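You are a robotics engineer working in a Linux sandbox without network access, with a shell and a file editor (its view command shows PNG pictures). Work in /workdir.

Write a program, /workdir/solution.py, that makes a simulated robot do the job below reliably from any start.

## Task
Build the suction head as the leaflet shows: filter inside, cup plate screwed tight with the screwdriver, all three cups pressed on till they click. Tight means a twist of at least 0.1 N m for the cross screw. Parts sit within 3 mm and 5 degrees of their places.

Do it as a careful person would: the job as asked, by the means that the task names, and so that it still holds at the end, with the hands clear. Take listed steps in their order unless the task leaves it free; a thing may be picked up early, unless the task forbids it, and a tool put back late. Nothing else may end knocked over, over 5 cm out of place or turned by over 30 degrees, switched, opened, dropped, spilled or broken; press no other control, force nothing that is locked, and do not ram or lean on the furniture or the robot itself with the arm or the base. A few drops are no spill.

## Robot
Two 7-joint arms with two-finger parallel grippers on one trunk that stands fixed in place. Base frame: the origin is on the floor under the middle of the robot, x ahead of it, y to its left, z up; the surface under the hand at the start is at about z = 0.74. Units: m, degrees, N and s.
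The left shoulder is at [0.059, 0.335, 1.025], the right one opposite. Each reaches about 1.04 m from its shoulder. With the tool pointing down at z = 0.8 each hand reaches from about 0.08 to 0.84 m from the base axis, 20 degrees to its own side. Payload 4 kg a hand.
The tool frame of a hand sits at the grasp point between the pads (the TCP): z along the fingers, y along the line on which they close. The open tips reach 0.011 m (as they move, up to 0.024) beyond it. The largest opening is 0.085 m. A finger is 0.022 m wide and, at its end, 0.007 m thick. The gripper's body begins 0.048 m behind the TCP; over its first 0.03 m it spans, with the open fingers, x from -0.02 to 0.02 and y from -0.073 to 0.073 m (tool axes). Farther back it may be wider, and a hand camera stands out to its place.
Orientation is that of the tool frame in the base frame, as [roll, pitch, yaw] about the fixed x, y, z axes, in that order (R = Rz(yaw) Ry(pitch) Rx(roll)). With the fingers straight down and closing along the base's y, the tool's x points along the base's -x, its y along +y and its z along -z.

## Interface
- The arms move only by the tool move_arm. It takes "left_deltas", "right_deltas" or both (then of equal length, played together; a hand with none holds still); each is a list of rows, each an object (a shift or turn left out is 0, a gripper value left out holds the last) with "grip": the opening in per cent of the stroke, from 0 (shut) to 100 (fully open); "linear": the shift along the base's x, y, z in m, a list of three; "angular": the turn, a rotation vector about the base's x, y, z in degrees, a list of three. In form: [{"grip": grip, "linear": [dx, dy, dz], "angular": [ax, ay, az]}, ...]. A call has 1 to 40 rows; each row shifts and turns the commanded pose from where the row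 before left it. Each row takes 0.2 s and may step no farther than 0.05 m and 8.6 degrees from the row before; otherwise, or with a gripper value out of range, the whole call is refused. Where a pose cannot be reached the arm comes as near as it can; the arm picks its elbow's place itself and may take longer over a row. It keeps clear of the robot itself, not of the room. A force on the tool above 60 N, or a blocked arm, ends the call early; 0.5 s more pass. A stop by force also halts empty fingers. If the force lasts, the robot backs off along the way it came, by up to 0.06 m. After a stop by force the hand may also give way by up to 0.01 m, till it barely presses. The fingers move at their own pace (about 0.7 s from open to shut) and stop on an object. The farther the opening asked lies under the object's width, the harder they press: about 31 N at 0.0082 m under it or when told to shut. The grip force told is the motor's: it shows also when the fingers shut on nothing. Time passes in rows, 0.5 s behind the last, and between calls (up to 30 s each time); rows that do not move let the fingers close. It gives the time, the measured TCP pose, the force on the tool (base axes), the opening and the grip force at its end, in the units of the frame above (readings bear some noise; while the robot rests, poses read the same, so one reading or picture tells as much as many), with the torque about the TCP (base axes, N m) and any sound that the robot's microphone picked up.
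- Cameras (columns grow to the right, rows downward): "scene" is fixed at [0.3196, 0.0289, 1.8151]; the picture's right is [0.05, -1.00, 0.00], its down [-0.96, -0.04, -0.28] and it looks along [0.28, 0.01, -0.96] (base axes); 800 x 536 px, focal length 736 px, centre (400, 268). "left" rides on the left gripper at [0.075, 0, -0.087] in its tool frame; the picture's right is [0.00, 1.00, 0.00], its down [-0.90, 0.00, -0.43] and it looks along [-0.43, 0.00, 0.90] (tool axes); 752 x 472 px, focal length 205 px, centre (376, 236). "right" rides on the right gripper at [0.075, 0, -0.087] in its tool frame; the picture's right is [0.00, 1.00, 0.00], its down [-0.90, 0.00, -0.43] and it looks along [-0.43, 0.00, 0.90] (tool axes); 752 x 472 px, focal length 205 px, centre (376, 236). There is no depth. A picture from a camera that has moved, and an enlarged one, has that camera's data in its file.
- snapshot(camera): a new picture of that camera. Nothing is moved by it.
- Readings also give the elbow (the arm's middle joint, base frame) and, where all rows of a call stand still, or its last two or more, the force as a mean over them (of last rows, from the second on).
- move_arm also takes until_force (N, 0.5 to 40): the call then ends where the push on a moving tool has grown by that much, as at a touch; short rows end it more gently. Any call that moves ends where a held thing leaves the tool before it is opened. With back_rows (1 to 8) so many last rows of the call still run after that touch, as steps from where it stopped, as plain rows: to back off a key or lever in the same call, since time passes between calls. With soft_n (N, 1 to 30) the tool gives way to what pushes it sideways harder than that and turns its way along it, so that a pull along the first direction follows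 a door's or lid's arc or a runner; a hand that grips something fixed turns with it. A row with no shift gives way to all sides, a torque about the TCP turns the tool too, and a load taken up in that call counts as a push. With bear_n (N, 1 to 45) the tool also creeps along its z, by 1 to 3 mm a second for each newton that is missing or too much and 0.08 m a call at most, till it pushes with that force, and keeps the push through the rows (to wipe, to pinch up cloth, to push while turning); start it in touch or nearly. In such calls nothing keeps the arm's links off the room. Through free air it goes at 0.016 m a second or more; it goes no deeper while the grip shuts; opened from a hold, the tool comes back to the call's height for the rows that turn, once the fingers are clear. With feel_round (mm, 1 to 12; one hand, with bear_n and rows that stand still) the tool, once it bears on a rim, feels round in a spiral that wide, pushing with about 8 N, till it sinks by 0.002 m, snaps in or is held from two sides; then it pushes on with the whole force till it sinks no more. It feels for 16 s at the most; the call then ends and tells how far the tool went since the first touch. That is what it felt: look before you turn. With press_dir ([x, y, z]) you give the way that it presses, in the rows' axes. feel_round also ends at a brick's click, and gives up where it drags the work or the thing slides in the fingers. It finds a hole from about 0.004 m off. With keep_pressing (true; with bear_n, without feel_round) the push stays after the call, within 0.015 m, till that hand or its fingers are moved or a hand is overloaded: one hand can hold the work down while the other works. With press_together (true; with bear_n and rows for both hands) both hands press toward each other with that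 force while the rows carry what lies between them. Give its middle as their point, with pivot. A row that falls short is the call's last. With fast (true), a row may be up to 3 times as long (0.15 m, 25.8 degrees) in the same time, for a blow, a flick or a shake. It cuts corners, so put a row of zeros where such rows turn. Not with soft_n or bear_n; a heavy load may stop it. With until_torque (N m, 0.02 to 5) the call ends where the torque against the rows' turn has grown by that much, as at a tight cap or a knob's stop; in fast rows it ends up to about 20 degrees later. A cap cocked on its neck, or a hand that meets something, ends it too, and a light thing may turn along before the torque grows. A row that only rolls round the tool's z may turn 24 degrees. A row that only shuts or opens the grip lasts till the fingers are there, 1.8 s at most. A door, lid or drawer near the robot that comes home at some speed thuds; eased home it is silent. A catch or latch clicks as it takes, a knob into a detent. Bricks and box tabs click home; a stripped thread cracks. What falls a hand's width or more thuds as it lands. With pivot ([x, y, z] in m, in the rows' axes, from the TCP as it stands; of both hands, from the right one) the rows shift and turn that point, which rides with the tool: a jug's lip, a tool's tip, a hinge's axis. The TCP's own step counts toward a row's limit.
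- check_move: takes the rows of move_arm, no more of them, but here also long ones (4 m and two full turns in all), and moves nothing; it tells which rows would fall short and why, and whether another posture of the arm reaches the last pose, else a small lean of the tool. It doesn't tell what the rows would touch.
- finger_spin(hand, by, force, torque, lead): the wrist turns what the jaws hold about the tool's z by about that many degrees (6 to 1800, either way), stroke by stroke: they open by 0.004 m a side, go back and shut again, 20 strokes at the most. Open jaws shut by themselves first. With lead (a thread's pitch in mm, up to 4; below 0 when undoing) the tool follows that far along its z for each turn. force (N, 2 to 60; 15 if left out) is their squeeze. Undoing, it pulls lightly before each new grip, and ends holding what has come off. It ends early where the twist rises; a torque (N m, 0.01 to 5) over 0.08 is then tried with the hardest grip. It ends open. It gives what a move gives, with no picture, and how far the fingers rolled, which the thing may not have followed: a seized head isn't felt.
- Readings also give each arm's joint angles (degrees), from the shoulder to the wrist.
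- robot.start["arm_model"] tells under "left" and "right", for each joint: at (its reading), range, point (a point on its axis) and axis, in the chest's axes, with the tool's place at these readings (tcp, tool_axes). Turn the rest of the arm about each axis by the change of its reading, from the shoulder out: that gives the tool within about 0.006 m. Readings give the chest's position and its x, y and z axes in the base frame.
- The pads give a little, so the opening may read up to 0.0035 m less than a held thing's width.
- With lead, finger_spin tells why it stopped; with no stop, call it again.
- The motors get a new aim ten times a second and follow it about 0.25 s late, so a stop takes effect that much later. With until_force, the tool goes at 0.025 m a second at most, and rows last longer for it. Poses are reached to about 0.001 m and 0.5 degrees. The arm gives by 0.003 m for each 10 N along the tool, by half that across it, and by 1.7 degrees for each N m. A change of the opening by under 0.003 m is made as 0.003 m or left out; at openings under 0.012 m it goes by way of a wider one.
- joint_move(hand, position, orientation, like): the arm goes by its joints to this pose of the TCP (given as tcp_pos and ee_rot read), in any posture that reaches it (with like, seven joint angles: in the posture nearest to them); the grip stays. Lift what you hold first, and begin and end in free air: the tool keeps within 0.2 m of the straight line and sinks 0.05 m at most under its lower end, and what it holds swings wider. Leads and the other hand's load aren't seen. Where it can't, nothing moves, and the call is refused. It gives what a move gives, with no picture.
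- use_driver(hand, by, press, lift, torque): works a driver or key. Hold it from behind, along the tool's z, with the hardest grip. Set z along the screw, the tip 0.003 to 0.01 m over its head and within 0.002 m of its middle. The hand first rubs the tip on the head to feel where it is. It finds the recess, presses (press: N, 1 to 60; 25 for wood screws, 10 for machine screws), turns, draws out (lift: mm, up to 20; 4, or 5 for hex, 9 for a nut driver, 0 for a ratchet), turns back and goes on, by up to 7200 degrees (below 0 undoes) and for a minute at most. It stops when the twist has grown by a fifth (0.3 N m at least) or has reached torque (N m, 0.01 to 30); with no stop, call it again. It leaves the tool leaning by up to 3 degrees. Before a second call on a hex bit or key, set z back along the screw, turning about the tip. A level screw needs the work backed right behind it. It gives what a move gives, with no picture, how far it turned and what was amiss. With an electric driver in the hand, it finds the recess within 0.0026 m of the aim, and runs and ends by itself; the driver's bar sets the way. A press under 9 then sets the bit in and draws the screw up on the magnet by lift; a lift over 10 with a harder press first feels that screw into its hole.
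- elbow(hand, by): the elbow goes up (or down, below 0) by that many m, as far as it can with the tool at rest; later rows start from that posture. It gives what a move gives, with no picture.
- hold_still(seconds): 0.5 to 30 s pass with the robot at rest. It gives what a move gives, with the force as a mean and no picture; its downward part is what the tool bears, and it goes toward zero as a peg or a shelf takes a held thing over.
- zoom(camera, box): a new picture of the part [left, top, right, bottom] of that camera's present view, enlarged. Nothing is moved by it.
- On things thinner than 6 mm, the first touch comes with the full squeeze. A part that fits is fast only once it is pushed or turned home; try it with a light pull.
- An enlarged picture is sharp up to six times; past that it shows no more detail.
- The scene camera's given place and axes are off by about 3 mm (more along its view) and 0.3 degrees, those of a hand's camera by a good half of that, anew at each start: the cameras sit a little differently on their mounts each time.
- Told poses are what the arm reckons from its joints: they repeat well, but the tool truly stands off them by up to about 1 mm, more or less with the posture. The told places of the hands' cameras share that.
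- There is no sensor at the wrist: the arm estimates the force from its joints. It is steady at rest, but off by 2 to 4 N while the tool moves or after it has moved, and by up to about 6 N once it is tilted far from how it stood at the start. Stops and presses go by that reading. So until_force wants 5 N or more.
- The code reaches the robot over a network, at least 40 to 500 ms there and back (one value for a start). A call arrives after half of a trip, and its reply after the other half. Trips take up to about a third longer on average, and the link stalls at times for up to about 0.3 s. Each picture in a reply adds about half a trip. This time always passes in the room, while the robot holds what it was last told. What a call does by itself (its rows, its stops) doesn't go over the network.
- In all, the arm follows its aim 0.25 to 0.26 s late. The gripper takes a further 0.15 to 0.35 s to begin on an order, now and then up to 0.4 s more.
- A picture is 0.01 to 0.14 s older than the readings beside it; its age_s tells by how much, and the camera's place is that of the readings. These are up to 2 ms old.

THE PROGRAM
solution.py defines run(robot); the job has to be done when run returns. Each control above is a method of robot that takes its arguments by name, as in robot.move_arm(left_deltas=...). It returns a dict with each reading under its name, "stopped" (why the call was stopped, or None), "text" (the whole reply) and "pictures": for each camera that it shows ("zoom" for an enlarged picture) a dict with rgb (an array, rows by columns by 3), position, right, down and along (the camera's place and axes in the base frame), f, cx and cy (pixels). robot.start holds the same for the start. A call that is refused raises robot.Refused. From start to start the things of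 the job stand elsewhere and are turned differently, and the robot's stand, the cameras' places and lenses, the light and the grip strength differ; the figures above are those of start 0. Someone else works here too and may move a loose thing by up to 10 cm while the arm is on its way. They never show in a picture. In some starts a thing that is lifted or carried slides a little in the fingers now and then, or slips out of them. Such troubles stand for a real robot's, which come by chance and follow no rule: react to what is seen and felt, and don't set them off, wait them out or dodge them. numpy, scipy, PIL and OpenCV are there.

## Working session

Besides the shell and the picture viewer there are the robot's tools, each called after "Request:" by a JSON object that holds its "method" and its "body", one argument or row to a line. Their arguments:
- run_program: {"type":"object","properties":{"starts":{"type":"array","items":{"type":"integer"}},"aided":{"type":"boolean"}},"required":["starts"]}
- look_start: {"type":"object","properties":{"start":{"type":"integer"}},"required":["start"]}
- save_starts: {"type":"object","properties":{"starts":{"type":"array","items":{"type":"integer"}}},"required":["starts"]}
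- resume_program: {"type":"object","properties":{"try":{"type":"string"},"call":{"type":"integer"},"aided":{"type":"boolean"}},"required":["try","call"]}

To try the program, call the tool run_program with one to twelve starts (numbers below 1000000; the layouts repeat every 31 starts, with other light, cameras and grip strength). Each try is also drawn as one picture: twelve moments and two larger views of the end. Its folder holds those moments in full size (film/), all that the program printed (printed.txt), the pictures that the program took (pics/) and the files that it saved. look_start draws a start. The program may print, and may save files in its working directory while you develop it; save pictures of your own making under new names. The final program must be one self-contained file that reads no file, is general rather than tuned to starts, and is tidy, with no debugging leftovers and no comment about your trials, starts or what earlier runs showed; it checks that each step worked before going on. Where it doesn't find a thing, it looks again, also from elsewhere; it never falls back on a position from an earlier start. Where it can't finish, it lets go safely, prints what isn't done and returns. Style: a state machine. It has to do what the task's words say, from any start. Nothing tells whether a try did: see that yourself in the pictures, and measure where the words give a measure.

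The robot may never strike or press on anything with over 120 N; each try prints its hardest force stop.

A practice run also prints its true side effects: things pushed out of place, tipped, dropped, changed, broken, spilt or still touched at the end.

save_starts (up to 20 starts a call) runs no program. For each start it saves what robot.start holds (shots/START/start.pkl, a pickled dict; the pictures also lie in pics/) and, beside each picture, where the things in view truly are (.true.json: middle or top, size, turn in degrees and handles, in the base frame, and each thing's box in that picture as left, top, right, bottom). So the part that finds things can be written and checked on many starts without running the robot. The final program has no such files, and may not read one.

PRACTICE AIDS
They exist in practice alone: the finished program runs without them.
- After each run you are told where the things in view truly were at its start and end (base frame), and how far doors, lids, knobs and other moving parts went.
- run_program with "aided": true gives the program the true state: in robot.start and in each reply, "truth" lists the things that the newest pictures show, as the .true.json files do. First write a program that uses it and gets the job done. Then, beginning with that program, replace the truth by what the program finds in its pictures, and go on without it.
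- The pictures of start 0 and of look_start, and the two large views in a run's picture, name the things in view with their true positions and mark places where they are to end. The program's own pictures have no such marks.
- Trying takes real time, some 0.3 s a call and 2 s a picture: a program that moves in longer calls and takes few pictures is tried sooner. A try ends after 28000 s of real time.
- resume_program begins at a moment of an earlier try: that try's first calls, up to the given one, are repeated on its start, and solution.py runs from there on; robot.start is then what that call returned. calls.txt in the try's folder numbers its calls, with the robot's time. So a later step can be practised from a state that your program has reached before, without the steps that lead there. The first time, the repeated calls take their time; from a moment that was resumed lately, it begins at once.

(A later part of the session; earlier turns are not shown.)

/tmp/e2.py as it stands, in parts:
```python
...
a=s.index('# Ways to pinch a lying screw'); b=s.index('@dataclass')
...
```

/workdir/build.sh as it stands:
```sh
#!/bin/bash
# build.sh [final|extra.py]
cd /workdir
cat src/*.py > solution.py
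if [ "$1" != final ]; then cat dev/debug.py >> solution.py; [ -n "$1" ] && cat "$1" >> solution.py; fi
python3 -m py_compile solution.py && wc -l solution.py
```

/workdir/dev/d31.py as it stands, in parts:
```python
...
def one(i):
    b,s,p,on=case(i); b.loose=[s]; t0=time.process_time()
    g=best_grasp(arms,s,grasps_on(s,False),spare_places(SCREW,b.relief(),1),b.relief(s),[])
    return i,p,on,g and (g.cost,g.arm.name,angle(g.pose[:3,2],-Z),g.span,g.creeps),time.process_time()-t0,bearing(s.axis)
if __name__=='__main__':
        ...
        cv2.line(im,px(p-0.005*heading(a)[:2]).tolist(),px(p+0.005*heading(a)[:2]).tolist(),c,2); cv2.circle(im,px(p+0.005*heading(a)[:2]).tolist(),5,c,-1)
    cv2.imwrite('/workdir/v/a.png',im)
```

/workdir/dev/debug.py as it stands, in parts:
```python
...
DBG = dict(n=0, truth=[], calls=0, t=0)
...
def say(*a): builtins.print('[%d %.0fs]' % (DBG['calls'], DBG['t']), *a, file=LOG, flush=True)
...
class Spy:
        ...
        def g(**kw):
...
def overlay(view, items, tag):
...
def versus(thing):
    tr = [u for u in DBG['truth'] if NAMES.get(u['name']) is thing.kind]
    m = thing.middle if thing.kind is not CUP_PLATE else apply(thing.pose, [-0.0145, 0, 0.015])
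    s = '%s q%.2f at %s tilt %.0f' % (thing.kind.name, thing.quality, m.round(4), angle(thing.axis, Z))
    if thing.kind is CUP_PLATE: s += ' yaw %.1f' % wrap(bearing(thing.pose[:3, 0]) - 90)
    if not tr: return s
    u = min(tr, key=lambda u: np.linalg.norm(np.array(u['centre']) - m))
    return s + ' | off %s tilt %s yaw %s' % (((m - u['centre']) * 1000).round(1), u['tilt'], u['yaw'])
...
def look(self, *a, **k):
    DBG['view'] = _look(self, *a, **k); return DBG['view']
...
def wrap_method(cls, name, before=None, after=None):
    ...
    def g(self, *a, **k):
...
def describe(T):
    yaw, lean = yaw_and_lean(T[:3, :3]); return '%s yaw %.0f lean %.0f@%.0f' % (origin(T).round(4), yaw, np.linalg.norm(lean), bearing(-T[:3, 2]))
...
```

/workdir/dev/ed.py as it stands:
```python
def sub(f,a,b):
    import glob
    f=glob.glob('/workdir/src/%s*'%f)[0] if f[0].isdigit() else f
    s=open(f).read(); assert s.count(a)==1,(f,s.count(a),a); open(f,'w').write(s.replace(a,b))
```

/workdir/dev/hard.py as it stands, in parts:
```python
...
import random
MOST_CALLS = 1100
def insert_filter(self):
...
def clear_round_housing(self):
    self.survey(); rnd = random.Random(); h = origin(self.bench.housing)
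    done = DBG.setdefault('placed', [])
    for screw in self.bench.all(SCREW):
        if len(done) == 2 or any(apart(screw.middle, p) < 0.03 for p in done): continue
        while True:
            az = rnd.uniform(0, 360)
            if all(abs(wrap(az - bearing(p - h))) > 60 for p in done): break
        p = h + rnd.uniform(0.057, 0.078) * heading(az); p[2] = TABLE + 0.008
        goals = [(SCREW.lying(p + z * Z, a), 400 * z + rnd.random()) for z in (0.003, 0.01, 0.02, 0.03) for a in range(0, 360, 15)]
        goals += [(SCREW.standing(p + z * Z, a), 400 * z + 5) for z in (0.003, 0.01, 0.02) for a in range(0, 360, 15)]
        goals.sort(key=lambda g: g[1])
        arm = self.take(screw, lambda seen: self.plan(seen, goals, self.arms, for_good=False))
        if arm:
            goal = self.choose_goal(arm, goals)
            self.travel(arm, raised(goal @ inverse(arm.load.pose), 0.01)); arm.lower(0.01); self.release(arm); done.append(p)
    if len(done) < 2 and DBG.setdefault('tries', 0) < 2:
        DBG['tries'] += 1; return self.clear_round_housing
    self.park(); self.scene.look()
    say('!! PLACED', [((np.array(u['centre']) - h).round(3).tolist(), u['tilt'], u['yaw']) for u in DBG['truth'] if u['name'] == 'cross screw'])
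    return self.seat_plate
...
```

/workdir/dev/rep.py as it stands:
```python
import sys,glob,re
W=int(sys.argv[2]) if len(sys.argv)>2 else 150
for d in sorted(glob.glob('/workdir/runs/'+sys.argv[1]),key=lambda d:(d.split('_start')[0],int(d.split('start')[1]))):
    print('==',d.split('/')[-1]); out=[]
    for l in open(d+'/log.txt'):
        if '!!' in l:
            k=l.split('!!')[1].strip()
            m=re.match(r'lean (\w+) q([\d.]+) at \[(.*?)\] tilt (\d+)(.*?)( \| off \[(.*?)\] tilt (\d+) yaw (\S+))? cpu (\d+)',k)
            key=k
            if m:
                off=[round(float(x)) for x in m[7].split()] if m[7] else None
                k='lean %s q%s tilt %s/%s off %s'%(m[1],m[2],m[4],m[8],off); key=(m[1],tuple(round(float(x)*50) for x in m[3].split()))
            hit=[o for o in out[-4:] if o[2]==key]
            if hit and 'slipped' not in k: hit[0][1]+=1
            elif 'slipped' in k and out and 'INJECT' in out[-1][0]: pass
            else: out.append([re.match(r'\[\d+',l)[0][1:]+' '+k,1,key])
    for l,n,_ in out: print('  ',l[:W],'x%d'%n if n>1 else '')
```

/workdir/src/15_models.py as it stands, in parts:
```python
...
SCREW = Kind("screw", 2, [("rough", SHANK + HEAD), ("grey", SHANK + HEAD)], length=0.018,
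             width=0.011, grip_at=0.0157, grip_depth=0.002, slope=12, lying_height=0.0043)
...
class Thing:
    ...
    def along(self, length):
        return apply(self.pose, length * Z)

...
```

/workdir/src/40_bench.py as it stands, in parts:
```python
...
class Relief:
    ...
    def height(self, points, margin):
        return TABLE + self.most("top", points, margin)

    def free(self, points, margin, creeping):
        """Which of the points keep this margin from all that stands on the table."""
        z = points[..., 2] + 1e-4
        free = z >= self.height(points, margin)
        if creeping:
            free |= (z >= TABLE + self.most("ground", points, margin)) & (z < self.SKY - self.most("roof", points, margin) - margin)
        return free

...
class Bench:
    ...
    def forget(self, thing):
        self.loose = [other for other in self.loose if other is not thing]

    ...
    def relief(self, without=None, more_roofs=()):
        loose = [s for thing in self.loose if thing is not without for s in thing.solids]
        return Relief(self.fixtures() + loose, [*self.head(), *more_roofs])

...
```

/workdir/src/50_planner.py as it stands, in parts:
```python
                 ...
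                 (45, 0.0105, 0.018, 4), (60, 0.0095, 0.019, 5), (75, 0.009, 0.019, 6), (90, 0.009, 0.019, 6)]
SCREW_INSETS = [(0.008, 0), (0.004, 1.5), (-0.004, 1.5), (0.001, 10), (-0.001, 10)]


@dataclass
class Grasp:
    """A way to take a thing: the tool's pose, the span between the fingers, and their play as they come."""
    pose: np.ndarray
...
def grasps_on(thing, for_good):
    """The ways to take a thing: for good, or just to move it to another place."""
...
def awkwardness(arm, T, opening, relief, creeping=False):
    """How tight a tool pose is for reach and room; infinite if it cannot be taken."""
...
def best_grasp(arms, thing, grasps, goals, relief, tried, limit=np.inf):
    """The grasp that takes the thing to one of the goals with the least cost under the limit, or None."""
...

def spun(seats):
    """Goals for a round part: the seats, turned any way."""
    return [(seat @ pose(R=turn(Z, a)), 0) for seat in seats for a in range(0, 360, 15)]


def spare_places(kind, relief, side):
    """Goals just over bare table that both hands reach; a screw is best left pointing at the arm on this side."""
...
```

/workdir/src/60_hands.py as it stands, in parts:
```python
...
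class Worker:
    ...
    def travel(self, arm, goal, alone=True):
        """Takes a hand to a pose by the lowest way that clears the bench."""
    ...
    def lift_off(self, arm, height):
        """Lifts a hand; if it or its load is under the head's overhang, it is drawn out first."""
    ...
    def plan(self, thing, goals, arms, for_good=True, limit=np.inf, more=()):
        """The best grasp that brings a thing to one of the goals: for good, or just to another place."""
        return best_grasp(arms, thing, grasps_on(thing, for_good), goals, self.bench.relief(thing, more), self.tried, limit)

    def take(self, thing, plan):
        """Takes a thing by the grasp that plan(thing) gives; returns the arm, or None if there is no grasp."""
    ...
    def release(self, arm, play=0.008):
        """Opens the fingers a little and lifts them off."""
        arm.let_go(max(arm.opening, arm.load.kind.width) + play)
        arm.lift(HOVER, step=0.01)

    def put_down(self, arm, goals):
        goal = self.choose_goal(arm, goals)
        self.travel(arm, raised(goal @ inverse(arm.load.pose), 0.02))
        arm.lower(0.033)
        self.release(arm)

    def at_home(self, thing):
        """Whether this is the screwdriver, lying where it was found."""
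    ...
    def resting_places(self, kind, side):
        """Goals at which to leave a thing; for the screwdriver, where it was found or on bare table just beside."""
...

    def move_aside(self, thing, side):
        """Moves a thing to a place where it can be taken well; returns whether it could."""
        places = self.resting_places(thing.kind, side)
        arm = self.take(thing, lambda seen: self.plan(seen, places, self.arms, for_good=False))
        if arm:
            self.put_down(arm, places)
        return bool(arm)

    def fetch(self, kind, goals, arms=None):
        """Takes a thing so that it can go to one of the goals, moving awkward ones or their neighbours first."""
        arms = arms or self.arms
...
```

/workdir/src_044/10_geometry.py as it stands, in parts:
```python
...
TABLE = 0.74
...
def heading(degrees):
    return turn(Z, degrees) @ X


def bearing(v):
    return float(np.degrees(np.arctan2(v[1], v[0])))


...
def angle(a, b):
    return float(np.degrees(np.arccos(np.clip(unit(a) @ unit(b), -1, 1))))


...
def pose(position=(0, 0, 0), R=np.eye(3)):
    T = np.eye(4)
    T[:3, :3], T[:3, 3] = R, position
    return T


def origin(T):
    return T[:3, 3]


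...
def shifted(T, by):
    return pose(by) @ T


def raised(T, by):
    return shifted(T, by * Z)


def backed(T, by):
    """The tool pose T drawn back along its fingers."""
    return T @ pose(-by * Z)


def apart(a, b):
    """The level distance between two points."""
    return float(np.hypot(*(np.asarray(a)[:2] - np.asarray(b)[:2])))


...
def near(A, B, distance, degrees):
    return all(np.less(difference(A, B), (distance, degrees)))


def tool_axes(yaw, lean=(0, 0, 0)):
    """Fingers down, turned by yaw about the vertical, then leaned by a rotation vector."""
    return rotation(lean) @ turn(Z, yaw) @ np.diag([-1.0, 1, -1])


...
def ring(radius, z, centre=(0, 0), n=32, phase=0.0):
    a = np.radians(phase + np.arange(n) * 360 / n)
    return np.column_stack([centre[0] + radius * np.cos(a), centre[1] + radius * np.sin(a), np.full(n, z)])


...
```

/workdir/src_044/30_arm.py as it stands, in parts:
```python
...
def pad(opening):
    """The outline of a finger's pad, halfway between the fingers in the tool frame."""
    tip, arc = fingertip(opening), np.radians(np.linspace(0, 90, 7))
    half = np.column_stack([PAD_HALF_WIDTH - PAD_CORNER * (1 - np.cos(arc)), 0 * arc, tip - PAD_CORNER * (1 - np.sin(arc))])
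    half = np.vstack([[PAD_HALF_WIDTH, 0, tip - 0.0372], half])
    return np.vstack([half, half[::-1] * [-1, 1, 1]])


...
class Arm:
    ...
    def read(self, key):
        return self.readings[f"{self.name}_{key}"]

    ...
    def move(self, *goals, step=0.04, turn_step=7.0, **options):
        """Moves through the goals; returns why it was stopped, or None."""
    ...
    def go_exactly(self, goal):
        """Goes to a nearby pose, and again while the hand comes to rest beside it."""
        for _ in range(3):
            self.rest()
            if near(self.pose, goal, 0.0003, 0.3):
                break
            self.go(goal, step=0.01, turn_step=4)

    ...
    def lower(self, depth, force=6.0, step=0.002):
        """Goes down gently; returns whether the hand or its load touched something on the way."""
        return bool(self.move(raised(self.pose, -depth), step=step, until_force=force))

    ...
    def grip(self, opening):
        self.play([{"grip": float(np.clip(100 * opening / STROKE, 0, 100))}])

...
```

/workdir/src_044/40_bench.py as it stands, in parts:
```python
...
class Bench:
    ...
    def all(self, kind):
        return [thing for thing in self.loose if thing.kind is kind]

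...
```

```bash
cd /workdir; cat > /tmp/e.py <<'P'
exec(open('/workdir/dev/ed.py').read())
sub('50','''def spun(seats):''','''def best_rake(arms, screw, relief, tried):
    """How shut fingertips best drag a screw into the open: the arm, the pose over the screw and the shift; or None."""
    best, limit, around = None, np.inf, np.vstack([ring(r, 0) for r in (0.015, 0.03, 0.045)])
    for direction in range(0, 360, 15):
        way = heading(direction)
        if not relief.free(screw.middle + np.linspace(0.005 * way, RAKE * way, 12), 0.003, True).all():
            continue
        clutter = 30 * np.mean(relief.height(screw.middle + RAKE * way + around, 0.003) > TABLE + 0.001)
        for arm, swerve, side, pitch, (reach, rise, cost) in itertools.product(
                arms, (0, -30, 30), (0, 180), range(10, 61, 10), RAKE_TOUCHES):
            R = tool_axes(direction + swerve + side, pitch * heading(direction + swerve + 90))
            low = min(pad(0) @ R.T, key=lambda point: point[2])
            touch = pose(screw.along(0.011) - reach * way + rise * Z - low, R)
            over = raised(touch, 0.009 - rise)
            cost += clutter + abs(swerve) / 15 + 4 * sum(near(over, T, 0.012, 20) for T in tried)
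            for T, creeping in ((touch, True), (over, True), (shifted(touch, RAKE * way), True), (backed(over, 0.075), False)):
                cost += awkwardness(arm, T, 0, relief, creeping) / 2 if cost < limit else 0
            if cost < limit:
                best, limit = (arm, over, RAKE * way), cost
    return best


def spun(seats):''')
sub('50','''SCREW_INSETS = [(0.008, 0), (0.004, 1.5), (-0.004, 1.5), (0.001, 10), (-0.001, 10)]
''','''SCREW_INSETS = [(0.008, 0), (0.004, 1.5), (-0.004, 1.5), (0.001, 10), (-0.001, 10)]

# How far a screw is dragged, and where the fingertips come down for it: beyond its axis, above it, cost.
RAKE = 0.04
RAKE_TOUCHES = [(0.008, 0, 0), (0.004, 0, 2), (0.008, 0.005, 3), (0.004, 0.005, 4), (0, 0.003, 7)]
''')
sub('60','''        places = self.resting_places(thing.kind, side)
        arm = self.take(thing, lambda seen: self.plan(seen, places, self.arms, for_good=False))
        if arm:
''','''        places = self.resting_places(thing.kind, side)
        if thing.kind is SCREW and thing.floor < TABLE + 0.02:
            limit = 12 if abs(angle(thing.axis, -Z) - 90 - SCREW.slope) < 5 or not thing.lies else 0
            if not self.plan(thing, places, self.arms, False, limit) and self.rake(thing):
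                return True
        arm = self.take(thing, lambda seen: self.plan(seen, places, self.arms, for_good=False))
        if arm:
''')
sub('60','''    def move_aside(self, thing, side):''','''    def rake(self, screw):
        """Drags a screw out of a tight place with the shut fingertips; returns whether there was a way to."""
        stroke = best_rake(self.arms, screw, self.bench.relief(screw), self.tried)
        if stroke:
            arm, over, shift = stroke
            self.tried.append(over)
            arm.grip(0)
            self.travel(arm, backed(over, 0.075))
            arm.go_exactly(backed(over, 0.06))
            self.bench.forget(screw)
            self.upset = True
            arm.move(over, step=0.004, until_force=10)
            arm.lower(0.018, 5, 0.001)
            arm.move(shifted(arm.pose, shift), step=0.004, until_force=20)
            self.lift_off(arm, 0.02)
        return bool(stroke)

    def move_aside(self, thing, side):''')
sub('60','''        arm.lower(0.033)
        self.release(arm)
''','''        arm.lower(0.033)
        self.release(arm)
        self.bench.misses = []
''')
P
python3 /tmp/e.py
cat >> dev/debug.py <<'P'
def _before_rake(s, screw): DBG['raked'] = screw
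_best_rake = best_rake
def best_rake(*a):
    t0 = time.process_time(); r = _best_rake(*a)
    say('!! RAKE', versus(a[1]), r and (r[0].name, describe(r[1]), bearing(r[2])), 'cpu %.0f' % (time.process_time() - t0)); return r
def _after_rake(s, r, screw):
    if r:
        arm = min(s.arms, key=lambda a: apart(origin(a.pose), screw.middle)); DBG['calls'] -= 0
        v = arm.look(screw.middle, 0.06); overlay(v, [screw.solids], 'raked'); h = origin(s.bench.housing)
        say('!! RAKED from', (screw.middle - h).round(3), 'to', [((np.array(u['centre']) - h).round(3).tolist(), u['tilt']) for u in DBG['truth'] if u['name'] == 'cross screw'])
wrap_method(Worker, 'rake', None, _after_rake)
P
cat > /tmp/t.py <<'P'
import re
s=open('/workdir/dev/d31.py').read()
s=s.replace("g=best_grasp(arms,s,grasps_on(s,False),spare_places(SCREW,b.relief(),1),b.relief(s),[])\n    return i,p,on,g and (g.cost,g.arm.name,angle(g.pose[:3,2],-Z),g.span,g.creeps)","g=best_rake(arms,s,b.relief(s),[])\n    return i,p,on,g and (0,bearing(g[2]))")
s=s.replace("    cv2.imwrite(","        if g: cv2.arrowedLine(im,px(p).tolist(),px(p+0.008*heading(g[1])[:2]).tolist(),(255,0,0),1)\n    cv2.imwrite(")
open('/workdir/dev/d32.py','w').write(s)
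P
python3 /tmp/t.py; export OMP_NUM_THREADS=1 OPENBLAS_NUM_THREADS=1; time python3 dev/d32.py 120
```

```text
on plate 54 feasible 10 cost<25 10 cpu 2.4
beside 66 feasible 59 cost<25 59 cpu 1.7
real	2m3.883s
user	3m59.223s
sys	0m1.820s
```

View /workdir/v/a.png

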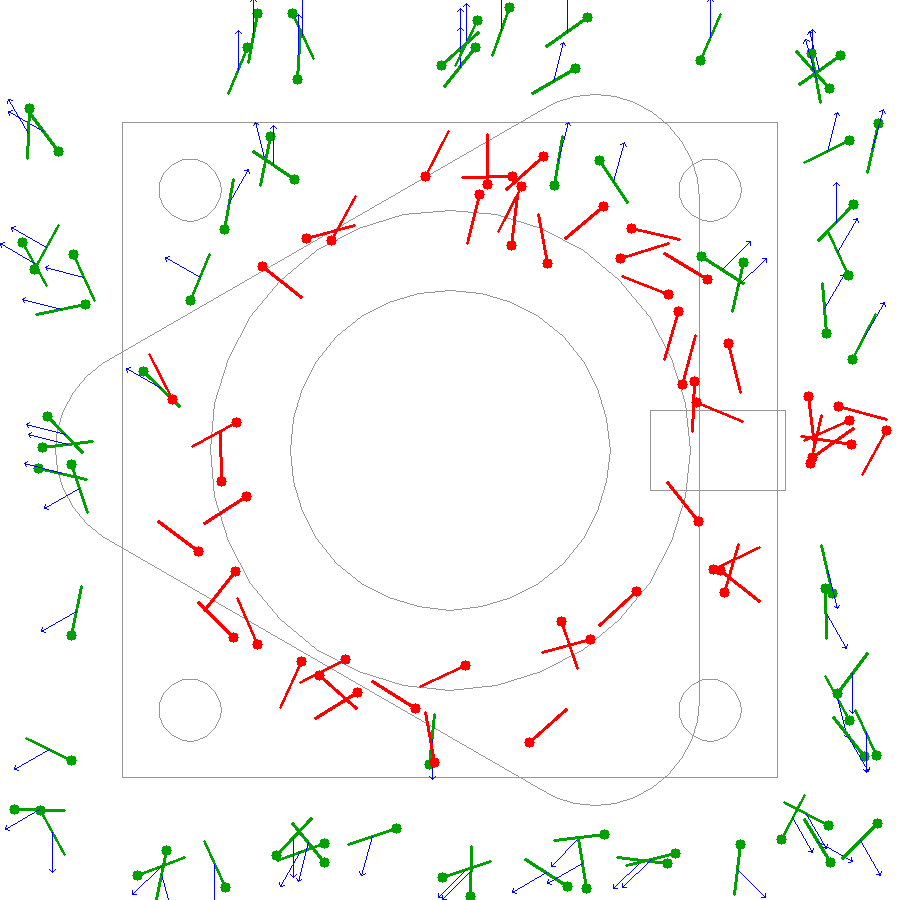

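```bash
cd /workdir; sed -i 's/az = rnd.uniform(0, 360)/az = rnd.choice((1, -1)) * rnd.uniform(55, 170)/; s/rnd.uniform(0.057, 0.078)/rnd.uniform(0.057, 0.076)/' dev/hard.py; sed -i 's/^MOST_CALLS = 1100/MOST_CALLS = 900/' dev/hard.py; ./build.sh dev/hard.py
```

```text
2290 solution.py
```

Request:
{"method": "run_program", "body": {
  "starts": [45,46,48,49,66,68,71,72],
  "aided": true
}}

```text
start 45: the program ran to its end; ended at 2078 s after 1159 calls; force stops 0; side effects: none; picture: runs/046_start45/film.png
truly, at the start (base frame, m): air filter middle [0.71, 0.251, 0.759], turned 130.0 degrees; cup plate middle [0.519, 0.444, 0.755], turned 173.0 degrees; cross screw middle [0.557, 0.03, 0.744], turned -74.0 degrees; cross screw middle [0.511, 0.251, 0.744], turned -146.0 degrees; suction cup middle [0.691, 0.053, 0.758], turned 111.0 degrees; suction cup middle [0.591, -0.17, 0.758], turned 48.0 degrees; suction cup middle [0.47, 0.075, 0.758], turned -115.0 degrees; cross screwdriver middle [0.436, -0.105, 0.755], turned -82.0 degrees; leaflet middle [0.867, 0.199, 0.873], turned -88.0 degrees
truly, at the end (base frame, m): cup plate middle [0.585, 0.14, 0.83], turned -90.0 degrees; cross screw middle [0.628, 0.215, 0.744], turned -48.0 degrees; cross screw middle [0.6, 0.175, 0.824], turned 119.0 degrees; suction cup middle [0.341, 0.081, 0.758], turned 152.0 degrees; suction cup middle [0.591, -0.17, 0.758], turned 48.0 degrees; suction cup middle [0.47, 0.075, 0.758], turned -115.0 degrees

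start 46: the program ran to its end; ended at 1262 s after 880 calls; force stops 0; side effects: none; picture: runs/046_start46/film.png
truly, at the start (base frame, m): air filter middle [0.564, 0.124, 0.759], turned -11.0 degrees; cup plate middle [0.558, 0.292, 0.755], turned 120.0 degrees; cross screw middle [0.706, 0.168, 0.744], turned -72.0 degrees; cross screw middle [0.656, 0.147, 0.744], turned -81.0 degrees; suction cup middle [0.529, -0.051, 0.758], turned 58.0 degrees; suction cup middle [0.767, -0.267, 0.756], turned -88.0 degrees; suction cup middle [0.609, -0.153, 0.756], turned -98.0 degrees; cross screwdriver middle [0.531, -0.219, 0.755], turned -74.0 degrees
truly, at the end (base frame, m): cup plate middle [0.635, 0.04, 0.83], turned -90.0 degrees; cross screw middle [0.65, 0.075, 0.824], turned 89.0 degrees; cross screw middle [0.65, 0.005, 0.824], turned 62.0 degrees; suction cup middle [0.529, -0.051, 0.758], turned 58.0 degrees; suction cup middle [0.767, -0.267, 0.756], turned -88.0 degrees; suction cup middle [0.609, -0.153, 0.756], turned -98.0 degrees; leaflet middle [0.917, -0.071, 0.873], turned -88.0 degrees; cross screwdriver middle [0.531, -0.219, 0.755], turned -74.0 degrees

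start 48: the program ran to its end; ended at 1500 s after 722 calls; force stops 0; side effects: none; picture: runs/046_start48/film.png
truly, at the start (base frame, m): air filter middle [0.694, 0.109, 0.759], turned -130.0 degrees; cup plate middle [0.721, 0.413, 0.755], turned 39.0 degrees; cross screw middle [0.656, 0.207, 0.744], turned 128.0 degrees; cross screw middle [0.662, -0.266, 0.744], turned -127.0 degrees; suction cup middle [0.728, 0.002, 0.758], turned -112.0 degrees; suction cup middle [0.567, 0.003, 0.758], turned 127.0 degrees; suction cup middle [0.682, -0.122, 0.77], turned -105.0 degrees; cross screwdriver middle [0.474, -0.157, 0.755], turned -120.0 degrees
truly, at the end (base frame, m): air filter middle [0.601, 0.09, 0.81], turned 11.0 degrees; cup plate middle [0.585, 0.09, 0.83], turned -90.0 degrees; cross screw middle [0.6, 0.055, 0.824], turned -33.0 degrees; suction cup middle [0.728, 0.002, 0.758], turned -112.0 degrees; suction cup middle [0.567, 0.003, 0.758], turned 127.0 degrees; suction cup middle [0.682, -0.122, 0.77], turned -105.0 degrees; leaflet middle [0.875, 0.082, 0.873], turned -89.0 degrees; cross screwdriver middle [0.474, -0.157, 0.755], turned -120.0 degrees

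start 49: the program ran to its end; ended at 768 s after 448 calls; force stops 0; side effects: none; picture: runs/046_start49/film.png
truly, at the start (base frame, m): air filter middle [0.703, -0.002, 0.759], turned -68.0 degrees; cup plate middle [0.56, 0.329, 0.755], turned 105.0 degrees; cross screw middle [0.463, -0.205, 0.744], turned -132.0 degrees; cross screw middle [0.798, -0.185, 0.744], turned -44.0 degrees; suction cup middle [0.73, 0.163, 0.758], turned 129.0 degrees; suction cup middle [0.724, -0.094, 0.758], turned 65.0 degrees; suction cup middle [0.597, -0.11, 0.77], turned 50.0 degrees; cross screwdriver middle [0.396, -0.034, 0.755], turned -73.0 degrees; leaflet middle [0.882, 0.128, 0.873], turned -93.0 degrees
truly, at the end (base frame, m): air filter middle [0.6, 0.09, 0.81], turned -158.0 degrees; cup plate middle [0.585, 0.09, 0.83], turned -90.0 degrees; cross screw middle [0.6, 0.125, 0.824], turned 62.0 degrees; cross screw middle [0.6, 0.055, 0.824], turned -145.0 degrees; suction cup middle [0.73, 0.163, 0.758], turned 129.0 degrees; suction cup middle [0.724, -0.094, 0.758], turned 65.0 degrees; suction cup middle [0.597, -0.11, 0.77], turned 50.0 degrees; cross screwdriver middle [0.396, -0.034, 0.755], turned -73.0 degrees; leaflet middle [0.882, 0.128, 0.873], turned -93.0 degrees

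start 66: the program ran to its end; ended at 1011 s after 586 calls; force stops 0; side effects: none; picture: runs/046_start66/film.png
truly, at the start (base frame, m): air filter middle [0.452, 0.198, 0.759], turned -141.0 degrees; cup plate middle [0.706, 0.238, 0.755], turned 77.0 degrees; cross screw middle [0.755, 0.006, 0.744], turned 65.0 degrees; cross screw middle [0.753, 0.072, 0.744], turned -84.0 degrees; suction cup middle [0.677, 0.015, 0.758], turned -9.0 degrees; suction cup middle [0.508, 0.056, 0.758], turned -75.0 degrees; suction cup middle [0.733, -0.258, 0.758], turned -21.0 degrees; cross screwdriver middle [0.466, -0.12, 0.755], turned -123.0 degrees
truly, at the end (base frame, m): air filter middle [0.65, 0.091, 0.81], turned -33.0 degrees; cup plate middle [0.635, 0.091, 0.83], turned -90.0 degrees; cross screw middle [0.65, 0.055, 0.824], turned -10.0 degrees; suction cup middle [0.677, 0.015, 0.758], turned -9.0 degrees; suction cup middle [0.508, 0.056, 0.758], turned -75.0 degrees; suction cup middle [0.733, -0.258, 0.758], turned -21.0 degrees; leaflet middle [0.919, 0.051, 0.873], turned -93.0 degrees; cross screwdriver middle [0.466, -0.12, 0.755], turned -123.0 degrees

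start 68: the program ran to its end; ended at 1073 s after 594 calls; force stops 0; side effects: none; picture: runs/046_start68/film.png
truly, at the start (base frame, m): air filter middle [0.584, 0.269, 0.759], turned 113.0 degrees; cup plate middle [0.576, 0.437, 0.755], turned -150.0 degrees; cross screw middle [0.73, -0.072, 0.744], turned -46.0 degrees; cross screw middle [0.755, 0.054, 0.744], turned 133.0 degrees; suction cup middle [0.636, -0.246, 0.758], turned 116.0 degrees; suction cup middle [0.652, 0.25, 0.758], turned -58.0 degrees; suction cup middle [0.594, 0.013, 0.758], turned 21.0 degrees; cross screwdriver middle [0.487, -0.062, 0.755], turned -59.0 degrees
truly, at the end (base frame, m): cup plate middle [0.585, 0.141, 0.83], turned -91.0 degrees; cross screw middle [0.6, 0.105, 0.824], turned -63.0 degrees; suction cup middle [0.636, -0.246, 0.758], turned 116.0 degrees; suction cup middle [0.652, 0.25, 0.758], turned -58.0 degrees; suction cup middle [0.594, 0.013, 0.758], turned 21.0 degrees; cross screwdriver middle [0.487, -0.062, 0.755], turned -59.0 degrees; leaflet middle [0.904, 0.112, 0.873], turned -89.0 degrees

start 71: the program ran to its end; ended at 1598 s after 920 calls; force stops 0; side effects: none; picture: runs/046_start71/film.png
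truly, at the start (base frame, m): air filter middle [0.478, 0.146, 0.759], turned -89.0 degrees; cup plate middle [0.641, 0.266, 0.755], turned 142.0 degrees; cross screw middle [0.483, 0.03, 0.744], turned -11.0 degrees; cross screw middle [0.649, -0.061, 0.744], turned -74.0 degrees; suction cup middle [0.639, -0.114, 0.77], turned 58.0 degrees; suction cup middle [0.704, -0.033, 0.758], turned -18.0 degrees; suction cup middle [0.721, -0.155, 0.758], turned -84.0 degrees; cross screwdriver middle [0.387, -0.095, 0.755], turned -123.0 degrees
truly, at the end (base frame, m): cup plate middle [0.585, 0.041, 0.83], turned -91.0 degrees; cross screw middle [0.478, 0.089, 0.744], turned -32.0 degrees; cross screw middle [0.544, 0.0, 0.752], turned 154.0 degrees; suction cup middle [0.639, -0.114, 0.77], turned 58.0 degrees; suction cup middle [0.704, -0.033, 0.758], turned -18.0 degrees; suction cup middle [0.721, -0.155, 0.758], turned -84.0 degrees

start 72: the program ran to its end; ended at 924 s after 508 calls; force stops 0; side effects: none; picture: runs/046_start72/film.png
truly, at the start (base frame, m): air filter middle [0.653, 0.125, 0.759], turned -38.0 degrees; cup plate middle [0.578, 0.273, 0.755], turned 20.0 degrees; cross screw middle [0.771, -0.168, 0.744], turned 13.0 degrees; cross screw middle [0.786, -0.237, 0.744], turned -36.0 degrees; suction cup middle [0.603, -0.037, 0.758], turned -30.0 degrees; suction cup middle [0.651, -0.312, 0.758], turned 115.0 degrees; suction cup middle [0.709, -0.073, 0.758], turned 133.0 degrees; cross screwdriver middle [0.467, -0.088, 0.755], turned -110.0 degrees
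truly, at the end (base frame, m): air filter middle [0.65, 0.04, 0.81], turned 75.0 degrees; cup plate middle [0.635, 0.04, 0.83], turned -90.0 degrees; cross screw middle [0.65, 0.005, 0.824], turned -93.0 degrees; suction cup middle [0.603, -0.037, 0.758], turned -30.0 degrees; suction cup middle [0.651, -0.312, 0.758], turned 115.0 degrees; suction cup middle [0.709, -0.073, 0.758], turned 133.0 degrees; cross screwdriver middle [0.467, -0.088, 0.755], turned -110.0 degrees; leaflet middle [0.939, 0.022, 0.873], turned -90.0 degrees
```

```bash
cd /workdir; python3 dev/rep.py '046*' 220 | grep -v "^ *[0-9]* lean " | cut -c1-230; python3 dev/d15.py '046*' | grep -v "OK .*t78/78.* 4.\]"
```

```text
== 046_start45
   168 PLACED [([0.024, 0.059, -0.063], 78, 100.0), ([-0.047, -0.043, -0.063], 78, 97.0)] 
   178 seat_plate: the plate is not where it was 
   220 seat_plate: the plate slipped out of the left hand 
   226 LANDED [([0.0, 0.22, -0.06], 0)] 
   421 RAKE screw q0.65 at [0.6234 0.1978 0.7523] tilt 78 | off [-0.6 -1.2  0.3] tilt 78 yaw 100.0 ('left', '[0.628  0.2075 0.7834] yaw -105 lean 50@75', 75.0) cpu 2 
   436 RAKED from [ 0.024  0.057 -0.063] to [([0.025, 0.06, -0.063], 78), ([0.0, 0.035, 0.009], 0)] 
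   651 RAKE screw q0.65 at [0.6241 0.1997 0.7523] tilt 78 | off [-0.9 -0.3  0.3] tilt 78 yaw 80.0 ('left', '[0.6288 0.2097 0.7834] yaw 75 lean 50@75', 75.0) cpu 3 
   654 stand_screw: the left hand was stopped: stopped in row 10 (left hand): the held thing left the tool; the commanded pose is now the measured one 
   681 RAKE screw q0.65 at [0.6241 0.1997 0.7523] tilt 78 | off [-0.9 -0.3  0.3] tilt 78 yaw 80.0 ('left', '[0.6288 0.2097 0.7834] yaw -105 lean 50@75', 75.0) cpu 3 
   696 RAKED from [ 0.024  0.059 -0.063] to [([0.025, 0.062, -0.063], 78), ([-0.005, 0.035, 0.009], 3)] 
   714 RAKE screw q0.39 at [0.6278 0.1048 0.757 ] tilt 180 | off [  2.8 -97.2   5. ] tilt 78 yaw 78.0 None cpu 4 x3
   714 RAKE screw q0.46 at [0.5568 0.1347 0.757 ] tilt 0 | off [-38.2 -40.3 -67. ] tilt 3 yaw 123.0 None cpu 4 x3
   747 stand_screw: there is no way to take the screw 
   793 stand_screw: the screw is not where it was 
   822 RAKE screw q0.43 at [0.6278 0.1939 0.7523] tilt 78 | off [ 2.8 -8.1  0.3] tilt 78 yaw 78.0 ('left', '[0.6321 0.2086 0.7813] yaw 75 lean 60@75', 75.0) cpu 3 
   837 RAKED from [ 0.028  0.054 -0.063] to [([0.028, 0.075, -0.071], 78), ([-0.005, 0.035, 0.009], 3)] 
   855 RAKE screw q0.60 at [0.6189 0.18   0.757 ] tilt 180 | off [ -9.1 -35.   13. ] tilt 78 yaw -48.0 None cpu 3 
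   855 RAKE screw q0.63 at [0.6276 0.2147 0.7443] tilt 78 | off [-0.4 -0.3  0.3] tilt 78 yaw -48.0 ('left', '[0.6309 0.2201 0.7733] yaw 75 lean 60@75', 75.0) cpu 2 
   858 stand_screw: the left hand was stopped: stopped in row 4 (left hand): the held thing left the tool; the commanded pose is now the measured one 
   1154 stand_screw: the screw is not where it was 
   1159 Not done: 1 x screw not in place. 
   1159 Not done: 3 x cup not in place. 
   1159 Not done: 2 x screw not tight. 
== 046_start46
   183 PLACED [([-0.058, 0.011, -0.063], 78, -67.0), ([0.034, 0.053, -0.063], 78, -132.0)] 
   462 RAKE screw q0.68 at [0.6836 0.0927 0.7523] tilt 78 | off [91.6 41.7  0.3] tilt 78 yaw -67.0 ('left', '[0.6868 0.1076 0.7813] yaw 75 lean 60@75', 75.0) cpu 2 
   478 RAKED from [ 0.033  0.052 -0.063] to [([-0.058, 0.011, -0.063], 78)] 
   608 stand_screw: the screw is not where it was 
   751 RAKE screw q0.54 at [0.6833 0.113  0.749 ] tilt 180 | off [-0.7 -0.   0. ] tilt 180 yaw 111.0 ('left', '[0.6833 0.1224 0.7756] yaw 90 lean 60@90', 90.0) cpu 2 
   754 stand_screw: the left hand was stopped: stopped in row 4 (left hand): the held thing left the tool; the commanded pose is now the measured one 
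   766 RAKE screw q0.54 at [0.6833 0.113  0.749 ] tilt 180 | off [-0.7 -0.   0. ] tilt 180 yaw 111.0 ('left', '[0.6833 0.1161 0.7793] yaw 90 lean 40@90', 90.0) cpu 2 
   781 RAKED from [ 0.033  0.072 -0.066] to [([-0.0, 0.035, 0.009], 0), ([0.034, 0.091, -0.071], 78)] 
   880 BOTH STAND 
== 046_start48
   169 PLACED [([-0.006, -0.111, -0.071], 78, -24.0), ([-0.052, 0.026, -0.063], 78, 37.0)] 
   194 seat_plate: the plate slipped out of the left hand 
   200 LANDED [([0.121, 0.323, -0.06], 0)] 
   315 stand_screw: the fingers did not close on the screw 
   343 RAKE screw q0.69 at [0.5478 0.1164 0.7523] tilt 78 | off [-0.2  0.4  0.3] tilt 78 yaw 37.0 ('right', '[0.5343 0.1236 0.7813] yaw 150 lean 60@150', 150.0) cpu 4 
   359 RAKED from [-0.052  0.026 -0.063] to [([-0.03, -0.119, -0.071], 78), ([-0.083, 0.031, -0.071], 78)] 
   432 stand_screw: the screw slipped out of the left hand 
   438 LANDED [([-0.162, -0.005, -0.071], 78), ([-0.083, 0.031, -0.071], 78)] 
   485 stand_screw: the screw slipped out of the right hand 
   491 LANDED [([-0.162, -0.005, -0.071], 78), ([-0.097, 0.034, -0.071], 78)] 
   616 stand_screw: the fingers did not close on the screw 
   722 BOTH STAND 
== 046_start49
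   176 PLACED [([-0.072, 0.031, -0.066], 180, 175.0), ([-0.055, -0.052, -0.063], 78, 153.0)] 
   258 RAKE screw q0.55 at [0.528  0.1215 0.749 ] tilt 180 | off [-0.   0.5  0. ] tilt 180 yaw 175.0 ('right', '[0.5288 0.1211 0.7793] yaw -30 lean 40@150', 150.0) cpu 2 
   275 RAKED from [-0.072  0.031 -0.066] to [([-0.109, 0.053, -0.066], 180), ([-0.055, -0.052, -0.063], 78)] 
   448 BOTH STAND 
== 046_start66
   161 clear_round_housing: the screw cannot be brought to its place as it is held 
   241 PLACED [([0.014, 0.068, -0.067], 114, 108.0), ([-0.034, -0.103, -0.071], 78, -38.0)] 
   403 RAKE screw q0.63 at [0.6654 0.1595 0.7484] tilt 115 | off [0.4 0.5 0.4] tilt 114 yaw 108.0 ('left', '[0.6665 0.164  0.7798] yaw 90 lean 40@90', 90.0) cpu 3 
   418 RAKED from [ 0.015  0.069 -0.067] to [([0.014, 0.068, -0.067], 113), ([-0.001, 0.034, 0.009], 0)] 
   437 RAKE screw q0.61 at [0.6656 0.1596 0.7484] tilt 115 | off [0.6 0.6 0.4] tilt 113 yaw 113.0 ('left', '[0.6667 0.1642 0.7798] yaw -90 lean 40@90', 90.0) cpu 2 
   452 RAKED from [ 0.015  0.069 -0.067] to [([0.014, 0.069, -0.067], 112), ([-0.001, 0.034, 0.009], 0)] 
   471 RAKE screw q0.62 at [0.666  0.1599 0.7484] tilt 115 | off [ 1.  -0.1  0.4] tilt 112 yaw 115.0 ('left', '[0.6671 0.1708 0.7761] yaw 90 lean 60@90', 90.0) cpu 3 
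   487 RAKED from [ 0.015  0.069 -0.067] to [([0.014, 0.07, -0.067], 109), ([-0.001, 0.034, 0.009], 0)] 
   505 RAKE screw q0.61 at [0.6659 0.1611 0.7484] tilt 115 | off [0.9 0.1 0.4] tilt 109 yaw 116.0 ('left', '[0.6656 0.1651 0.7798] yaw 120 lean 40@120', 119.99999999999999) cpu 3 
   521 RAKED from [ 0.015  0.07  -0.067] to [([-0.009, 0.082, -0.071], 78), ([-0.001, 0.034, 0.009], 0)] 
   521 stand_screw: there is no way to take the screw 
   586 BOTH STAND 
== 046_start68
   134 clear_round_housing: the fingers did not close on the screw 
   224 PLACED [([0.032, -0.061, -0.065], 90, -1.0), ([-0.056, 0.016, -0.063], 78, 149.0)] 
   333 RAKE screw q0.46 at [1.0181 0.5008 0.749 ] tilt 0 | off [385.1 420.8  -1. ] tilt 90 yaw -1.0 ('left', '[1.0064 0.4941 0.7796] yaw -150 lean 60@-150', -150.0) cpu 3 
   348 RAKED from [ 0.417  0.36  -0.066] to [([0.032, -0.061, -0.065], 90)] 
   520 RAKE screw q0.71 at [0.5466 0.1575 0.7523] tilt 78 | off [1.6 0.5 0.3] tilt 78 yaw 149.0 None cpu 3 
   594 BOTH STAND 
== 046_start71
   195 PLACED [([0.005, 0.073, -0.066], 180, 110.0), ([-0.057, -0.04, -0.063], 78, 153.0)] 
   276 RAKE screw q0.64 at [ 0.5447 -0.0004  0.7523] tilt 78 | off [ 1.7 -0.4  0.3] tilt 78 yaw 153.0 ('left', '[ 0.5386 -0.0074  0.7834] yaw 45 lean 50@-135', -135.0) cpu 3 
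   292 RAKED from [-0.055 -0.041 -0.063] to [([0.005, 0.073, -0.066], 180), ([-0.056, -0.04, -0.063], 78)] 
   310 RAKE screw q0.55 at [0.6051 0.1131 0.749 ] tilt 180 | off [0.1 0.1 0. ] tilt 180 yaw 110.0 ('left', '[0.6051 0.1162 0.7793] yaw 90 lean 40@90', 90.0) cpu 3 
   327 RAKED from [ 0.005  0.073 -0.066] to [([0.006, 0.072, -0.066], 180), ([-0.056, -0.04, -0.063], 78)] 
   345 RAKE screw q0.64 at [ 0.5451 -0.0003  0.7523] tilt 78 | off [ 1.1 -0.3  0.3] tilt 78 yaw 154.0 ('left', '[ 0.5407 -0.003   0.785 ] yaw -150 lean 40@-150', -150.0) cpu 3 
   360 RAKED from [-0.055 -0.041 -0.063] to [([0.006, 0.072, -0.066], 180), ([-0.056, -0.04, -0.063], 78)] 
   378 RAKE screw q0.56 at [0.6057 0.1117 0.749 ] tilt 180 | off [-0.3 -0.3  0. ] tilt 180 yaw 111.0 ('left', '[0.6075 0.1185 0.7777] yaw -105 lean 50@75', 75.0) cpu 3 
   395 RAKED from [ 0.006  0.071 -0.066] to [([0.007, 0.072, -0.066], 180), ([-0.056, -0.04, -0.063], 78)] 
   395 stand_screw: there is no way to take the screw 
   597 RAKE screw q0.56 at [0.6069 0.1117 0.749 ] tilt 180 | off [-0.1 -0.3  0. ] tilt 180 yaw 112.0 ('left', '[0.6051 0.1185 0.7777] yaw -75 lean 50@105', 105.00000000000001) cpu 3 
   614 RAKED from [ 0.007  0.071 -0.066] to [([0.006, 0.073, -0.066], 180), ([-0.056, -0.04, -0.063], 78)] 
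   639 stand_screw: the screw is not where it was 
   803 RAKE screw q0.57 at [0.6064 0.1135 0.749 ] tilt 180 | off [0.4 0.5 0. ] tilt 180 yaw 113.0 ('left', '[0.6078 0.1187 0.7756] yaw 75 lean 60@75', 75.0) cpu 3 
   818 RAKED from [ 0.006  0.073 -0.066] to [([0.011, 0.106, -0.071], 78), ([-0.056, -0.04, -0.063], 78)] 
   836 RAKE screw q0.40 at [0.6239 0.0703 0.757 ] tilt 180 | off [ 12.9 -75.7  13. ] tilt 78 yaw -150.0 None cpu 3 
   860 stand_screw: the screw slipped out of the left hand 
   866 LANDED [([-0.064, 0.115, -0.071], 78), ([-0.056, -0.04, -0.063], 78)] 
   889 RAKE screw q0.40 at [0.6239 0.0703 0.757 ] tilt 180 | off [79.9 70.3  5. ] tilt 78 yaw 154.0 None cpu 3 
   914 stand_screw: the screw slipped out of the right hand 
   920 LANDED [([-0.122, 0.049, -0.071], 78), ([-0.056, -0.04, -0.063], 78)] 
   920 Not done: 2 x screw not in place. 
   920 Not done: 3 x cup not in place. 
   920 Not done: 2 x screw not tight. 
== 046_start72
   144 clear_round_housing: the fingers did not close on the screw 
   244 PLACED [([-0.014, 0.061, -0.065], 90, 171.0), ([0.002, -0.069, -0.067], 44, -49.0)] 
   357 stand_screw: the screw slipped out of the left hand 
   363 LANDED [([-0.142, 0.207, -0.071], 78), ([0.002, -0.069, -0.067], 44)] 
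   430 RAKE screw q0.62 at [ 0.6519 -0.0272  0.7479] tilt 45 | off [-0.1  1.8 -0.1] tilt 44 yaw -49.0 None cpu 4 
   508 BOTH STAND 
046_45 114 OK   [-89. 111.   4.] t78/78 sl -142 ln 10 al 7 ac 0 op 0.018 -> ('0.0105', '37.8', '0.6')
046_45 353 OK   [-47. -43.  12.] t78/78 sl -127 ln 10 al 6 ac -2 op 0.020 -> ('0.0113', '37.7', '0.6')
046_45 385 OK   [-259. -100.    4.] t78/78 sl -142 ln 10 al 11 ac 0 op 0.018 -> ('0.0105', '38.2', '0.0')
046_46 128 OK   [  6. 106.   4.] t78/78 sl 112 ln 10 al -8 ac -0 op 0.023 -> ('0.0112', '35.6', '1.2')
046_46 156 OK   [  6. 106.   4.] t78/78 sl 152 ln  0 al 27 ac 36 op 0.018 -> ('0.0105', '35.5', '0.0')
046_46 527 OK   [-58.  10.  12.] t78/78 sl -38 ln 40 al 1 ac -1 op 0.018 -> ('0.0105', '35.6', '0.4')
046_46 566 OK   [-221.   -1.    4.] t78/78 sl -38 ln 10 al 12 ac 0 op 0.018 -> ('0.0105', '35.6', '0.6')
046_46 805 OK   [34. 90.  4.] t78/78 sl -38 ln 10 al -2 ac -1 op 0.018 -> ('0.0105', '35.5', '0.9')
046_46 842 OK   [-221.   -2.    4.] t78/78 sl 142 ln  0 al 13 ac 0 op 0.018 -> ('0.0105', '35.9', '0.2')
046_48 107 OK   [ 56. 117.   4.] t78/78 sl -38 ln 10 al 8 ac 1 op 0.018 -> ('0.0104', '35.7', '-0.4')
046_48 139 OK   [  62. -356.    4.] t78/78 sl -142 ln 10 al 11 ac 3 op 0.015 -> ('0.0108', '36.2', '0.2')
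046_48 300 FAIL [  -6. -111.    4.] t78/78 sl -125 ln 10 al -5 ac 0 op 0.026 -> ('0.0', '28.0', '-0.3')
046_48 384 OK   [ -30. -119.    4.] t78/78 sl -83 ln 10 al -2 ac -0 op 0.025 -> ('0.0108', '35.7', '0.6')
046_48 416 OK   [-165.   -6.    4.] t78/78 sl  38 ln 10 al 12 ac 1 op 0.018 -> ('0.0104', '35.4', '0.4')
046_48 467 OK   [-83.  31.   4.] t78/78 sl -169 ln 40 al -11 ac 0 op 0.018 -> ('0.0108', '35.3', '0.3')
046_48 521 OK   [-162.   -5.    4.] t78/78 sl -38 ln  0 al -4 ac 1 op 0.018 -> ('0.0104', '35.9', '-0.8')
046_48 555 OK   [-200.  -90.    4.] t78/78 sl 142 ln 10 al 12 ac 1 op 0.018 -> ('0.0104', '36.4', '-0.3')
046_48 600 FAIL [-97.  34.   4.] t78/78 sl 173 ln 10 al -0 ac -1 op 0.025 -> ('0.0', '29.1', '1.0')
046_48 650 OK   [-92.  48.   4.] t78/78 sl -27 ln 10 al -0 ac -1 op 0.023 -> ('0.0112', '35.1', '0.4')
046_49 118 OK   [-137. -295.    4.] t78/78 sl -142 ln 10 al 9 ac 1 op 0.018 -> ('0.0104', '27.4', '0.7')
046_49 300 OK   [-109.   53.    9.] t180/180 sl -18 ln 10 al -72 ac -92 op 0.020 -> ('0.0111', '28.3', '0.5')
046_49 335 OK   [-200.   70.    4.] t78/78 sl -12 ln  0 al 15 ac -0 op 0.018 -> ('0.0107', '27.7', '1.4')
046_49 382 OK   [-109.   53.    9.] t180/180 sl  51 ln 40 al 1 ac 0 op 0.018 -> ('0.0048', '25.1', '-0.1')
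046_49 414 OK   [-194.   70.    4.] t78/78 sl -12 ln  0 al 13 ac 0 op 0.018 -> ('0.0107', '27.9', '-0.1')
046_66 118 OK   [104. -85.   4.] t78/78 sl  38 ln 20 al -2 ac -0 op 0.018 -> ('0.0104', '30.5', '1.3')
046_66 142 OK   [102. -19.   4.] t78/78 sl 142 ln 10 al -3 ac 1 op 0.018 -> ('0.0104', '30.4', '-1.2')
046_66 214 OK   [-252.  -52.    4.] t78/78 sl -38 ln 10 al 8 ac -0 op 0.018 -> ('0.0104', '30.6', '-0.1')
046_68 118 FAIL [154. -87.   4.] t78/78 sl  23 ln 20 al -9 ac -2 op 0.020 -> ('0.0', '23.1', '3.8')
046_68 166 OK   [ 129. -213.    4.] t78/78 sl -37 ln 20 al 2 ac -0 op 0.018 -> ('0.0104', '33.0', '2.4')
046_68 484 OK   [-203.  -20.    4.] t78/78 sl -38 ln 10 al 12 ac 1 op 0.018 -> ('0.0104', '32.9', '0.0')
046_68 525 OK   [-56.  16.  12.] t78/78 sl -64 ln 50 al 6 ac -1 op 0.026 -> ('0.0039', '28.8', '-0.4')
046_68 555 OK   [-171.  -16.    4.] t78/78 sl -168 ln  0 al 14 ac -1 op 0.018 -> ('0.0109', '32.4', '-1.6')
046_71 137 OK   [  49. -102.    4.] t78/78 sl -112 ln 10 al -3 ac -2 op 0.023 -> ('0.0108', '37.5', '0.8')
046_71 167 OK   [-117.  -10.    4.] t78/78 sl -38 ln 20 al 4 ac -1 op 0.018 -> ('0.0104', '37.5', '-0.1')
046_71 841 OK   [ 11. 105.   4.] t78/78 sl -38 ln 20 al -8 ac -0 op 0.018 -> ('0.0104', '37.9', '-1.5')
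046_71 896 OK   [-64. 114.   4.] t78/78 sl -143 ln  0 al -4 ac -0 op 0.018 -> ('0.0104', '38.0', '1.2')
046_72 129 FAIL [ 137. -277.    4.] t78/78 sl -171 ln 20 al 1 ac 3 op 0.023 -> ('0.0', '20.4', '2.7')
046_72 185 OK   [ 122. -208.    4.] t78/78 sl  53 ln 30 al -3 ac 2 op 0.020 -> ('0.0112', '29.9', '0.1')
046_72 338 OK   [-14.  61.  10.] t78/90 sl -165 ln 30 al -3 ac 1 op 0.020 -> ('0.0112', '29.5', '1.1')
046_72 435 OK   [  3. -69.   8.] t45/44 sl -107 ln 40 al 11 ac 0 op 0.018 -> ('0.0104', '30.2', '6.4')
046_72 472 OK   [  3. -69.   8.] t45/44 sl 108 ln  0 al -236 ac -18 op 0.018 -> ('0.0109', '29.6', '2.4')
```

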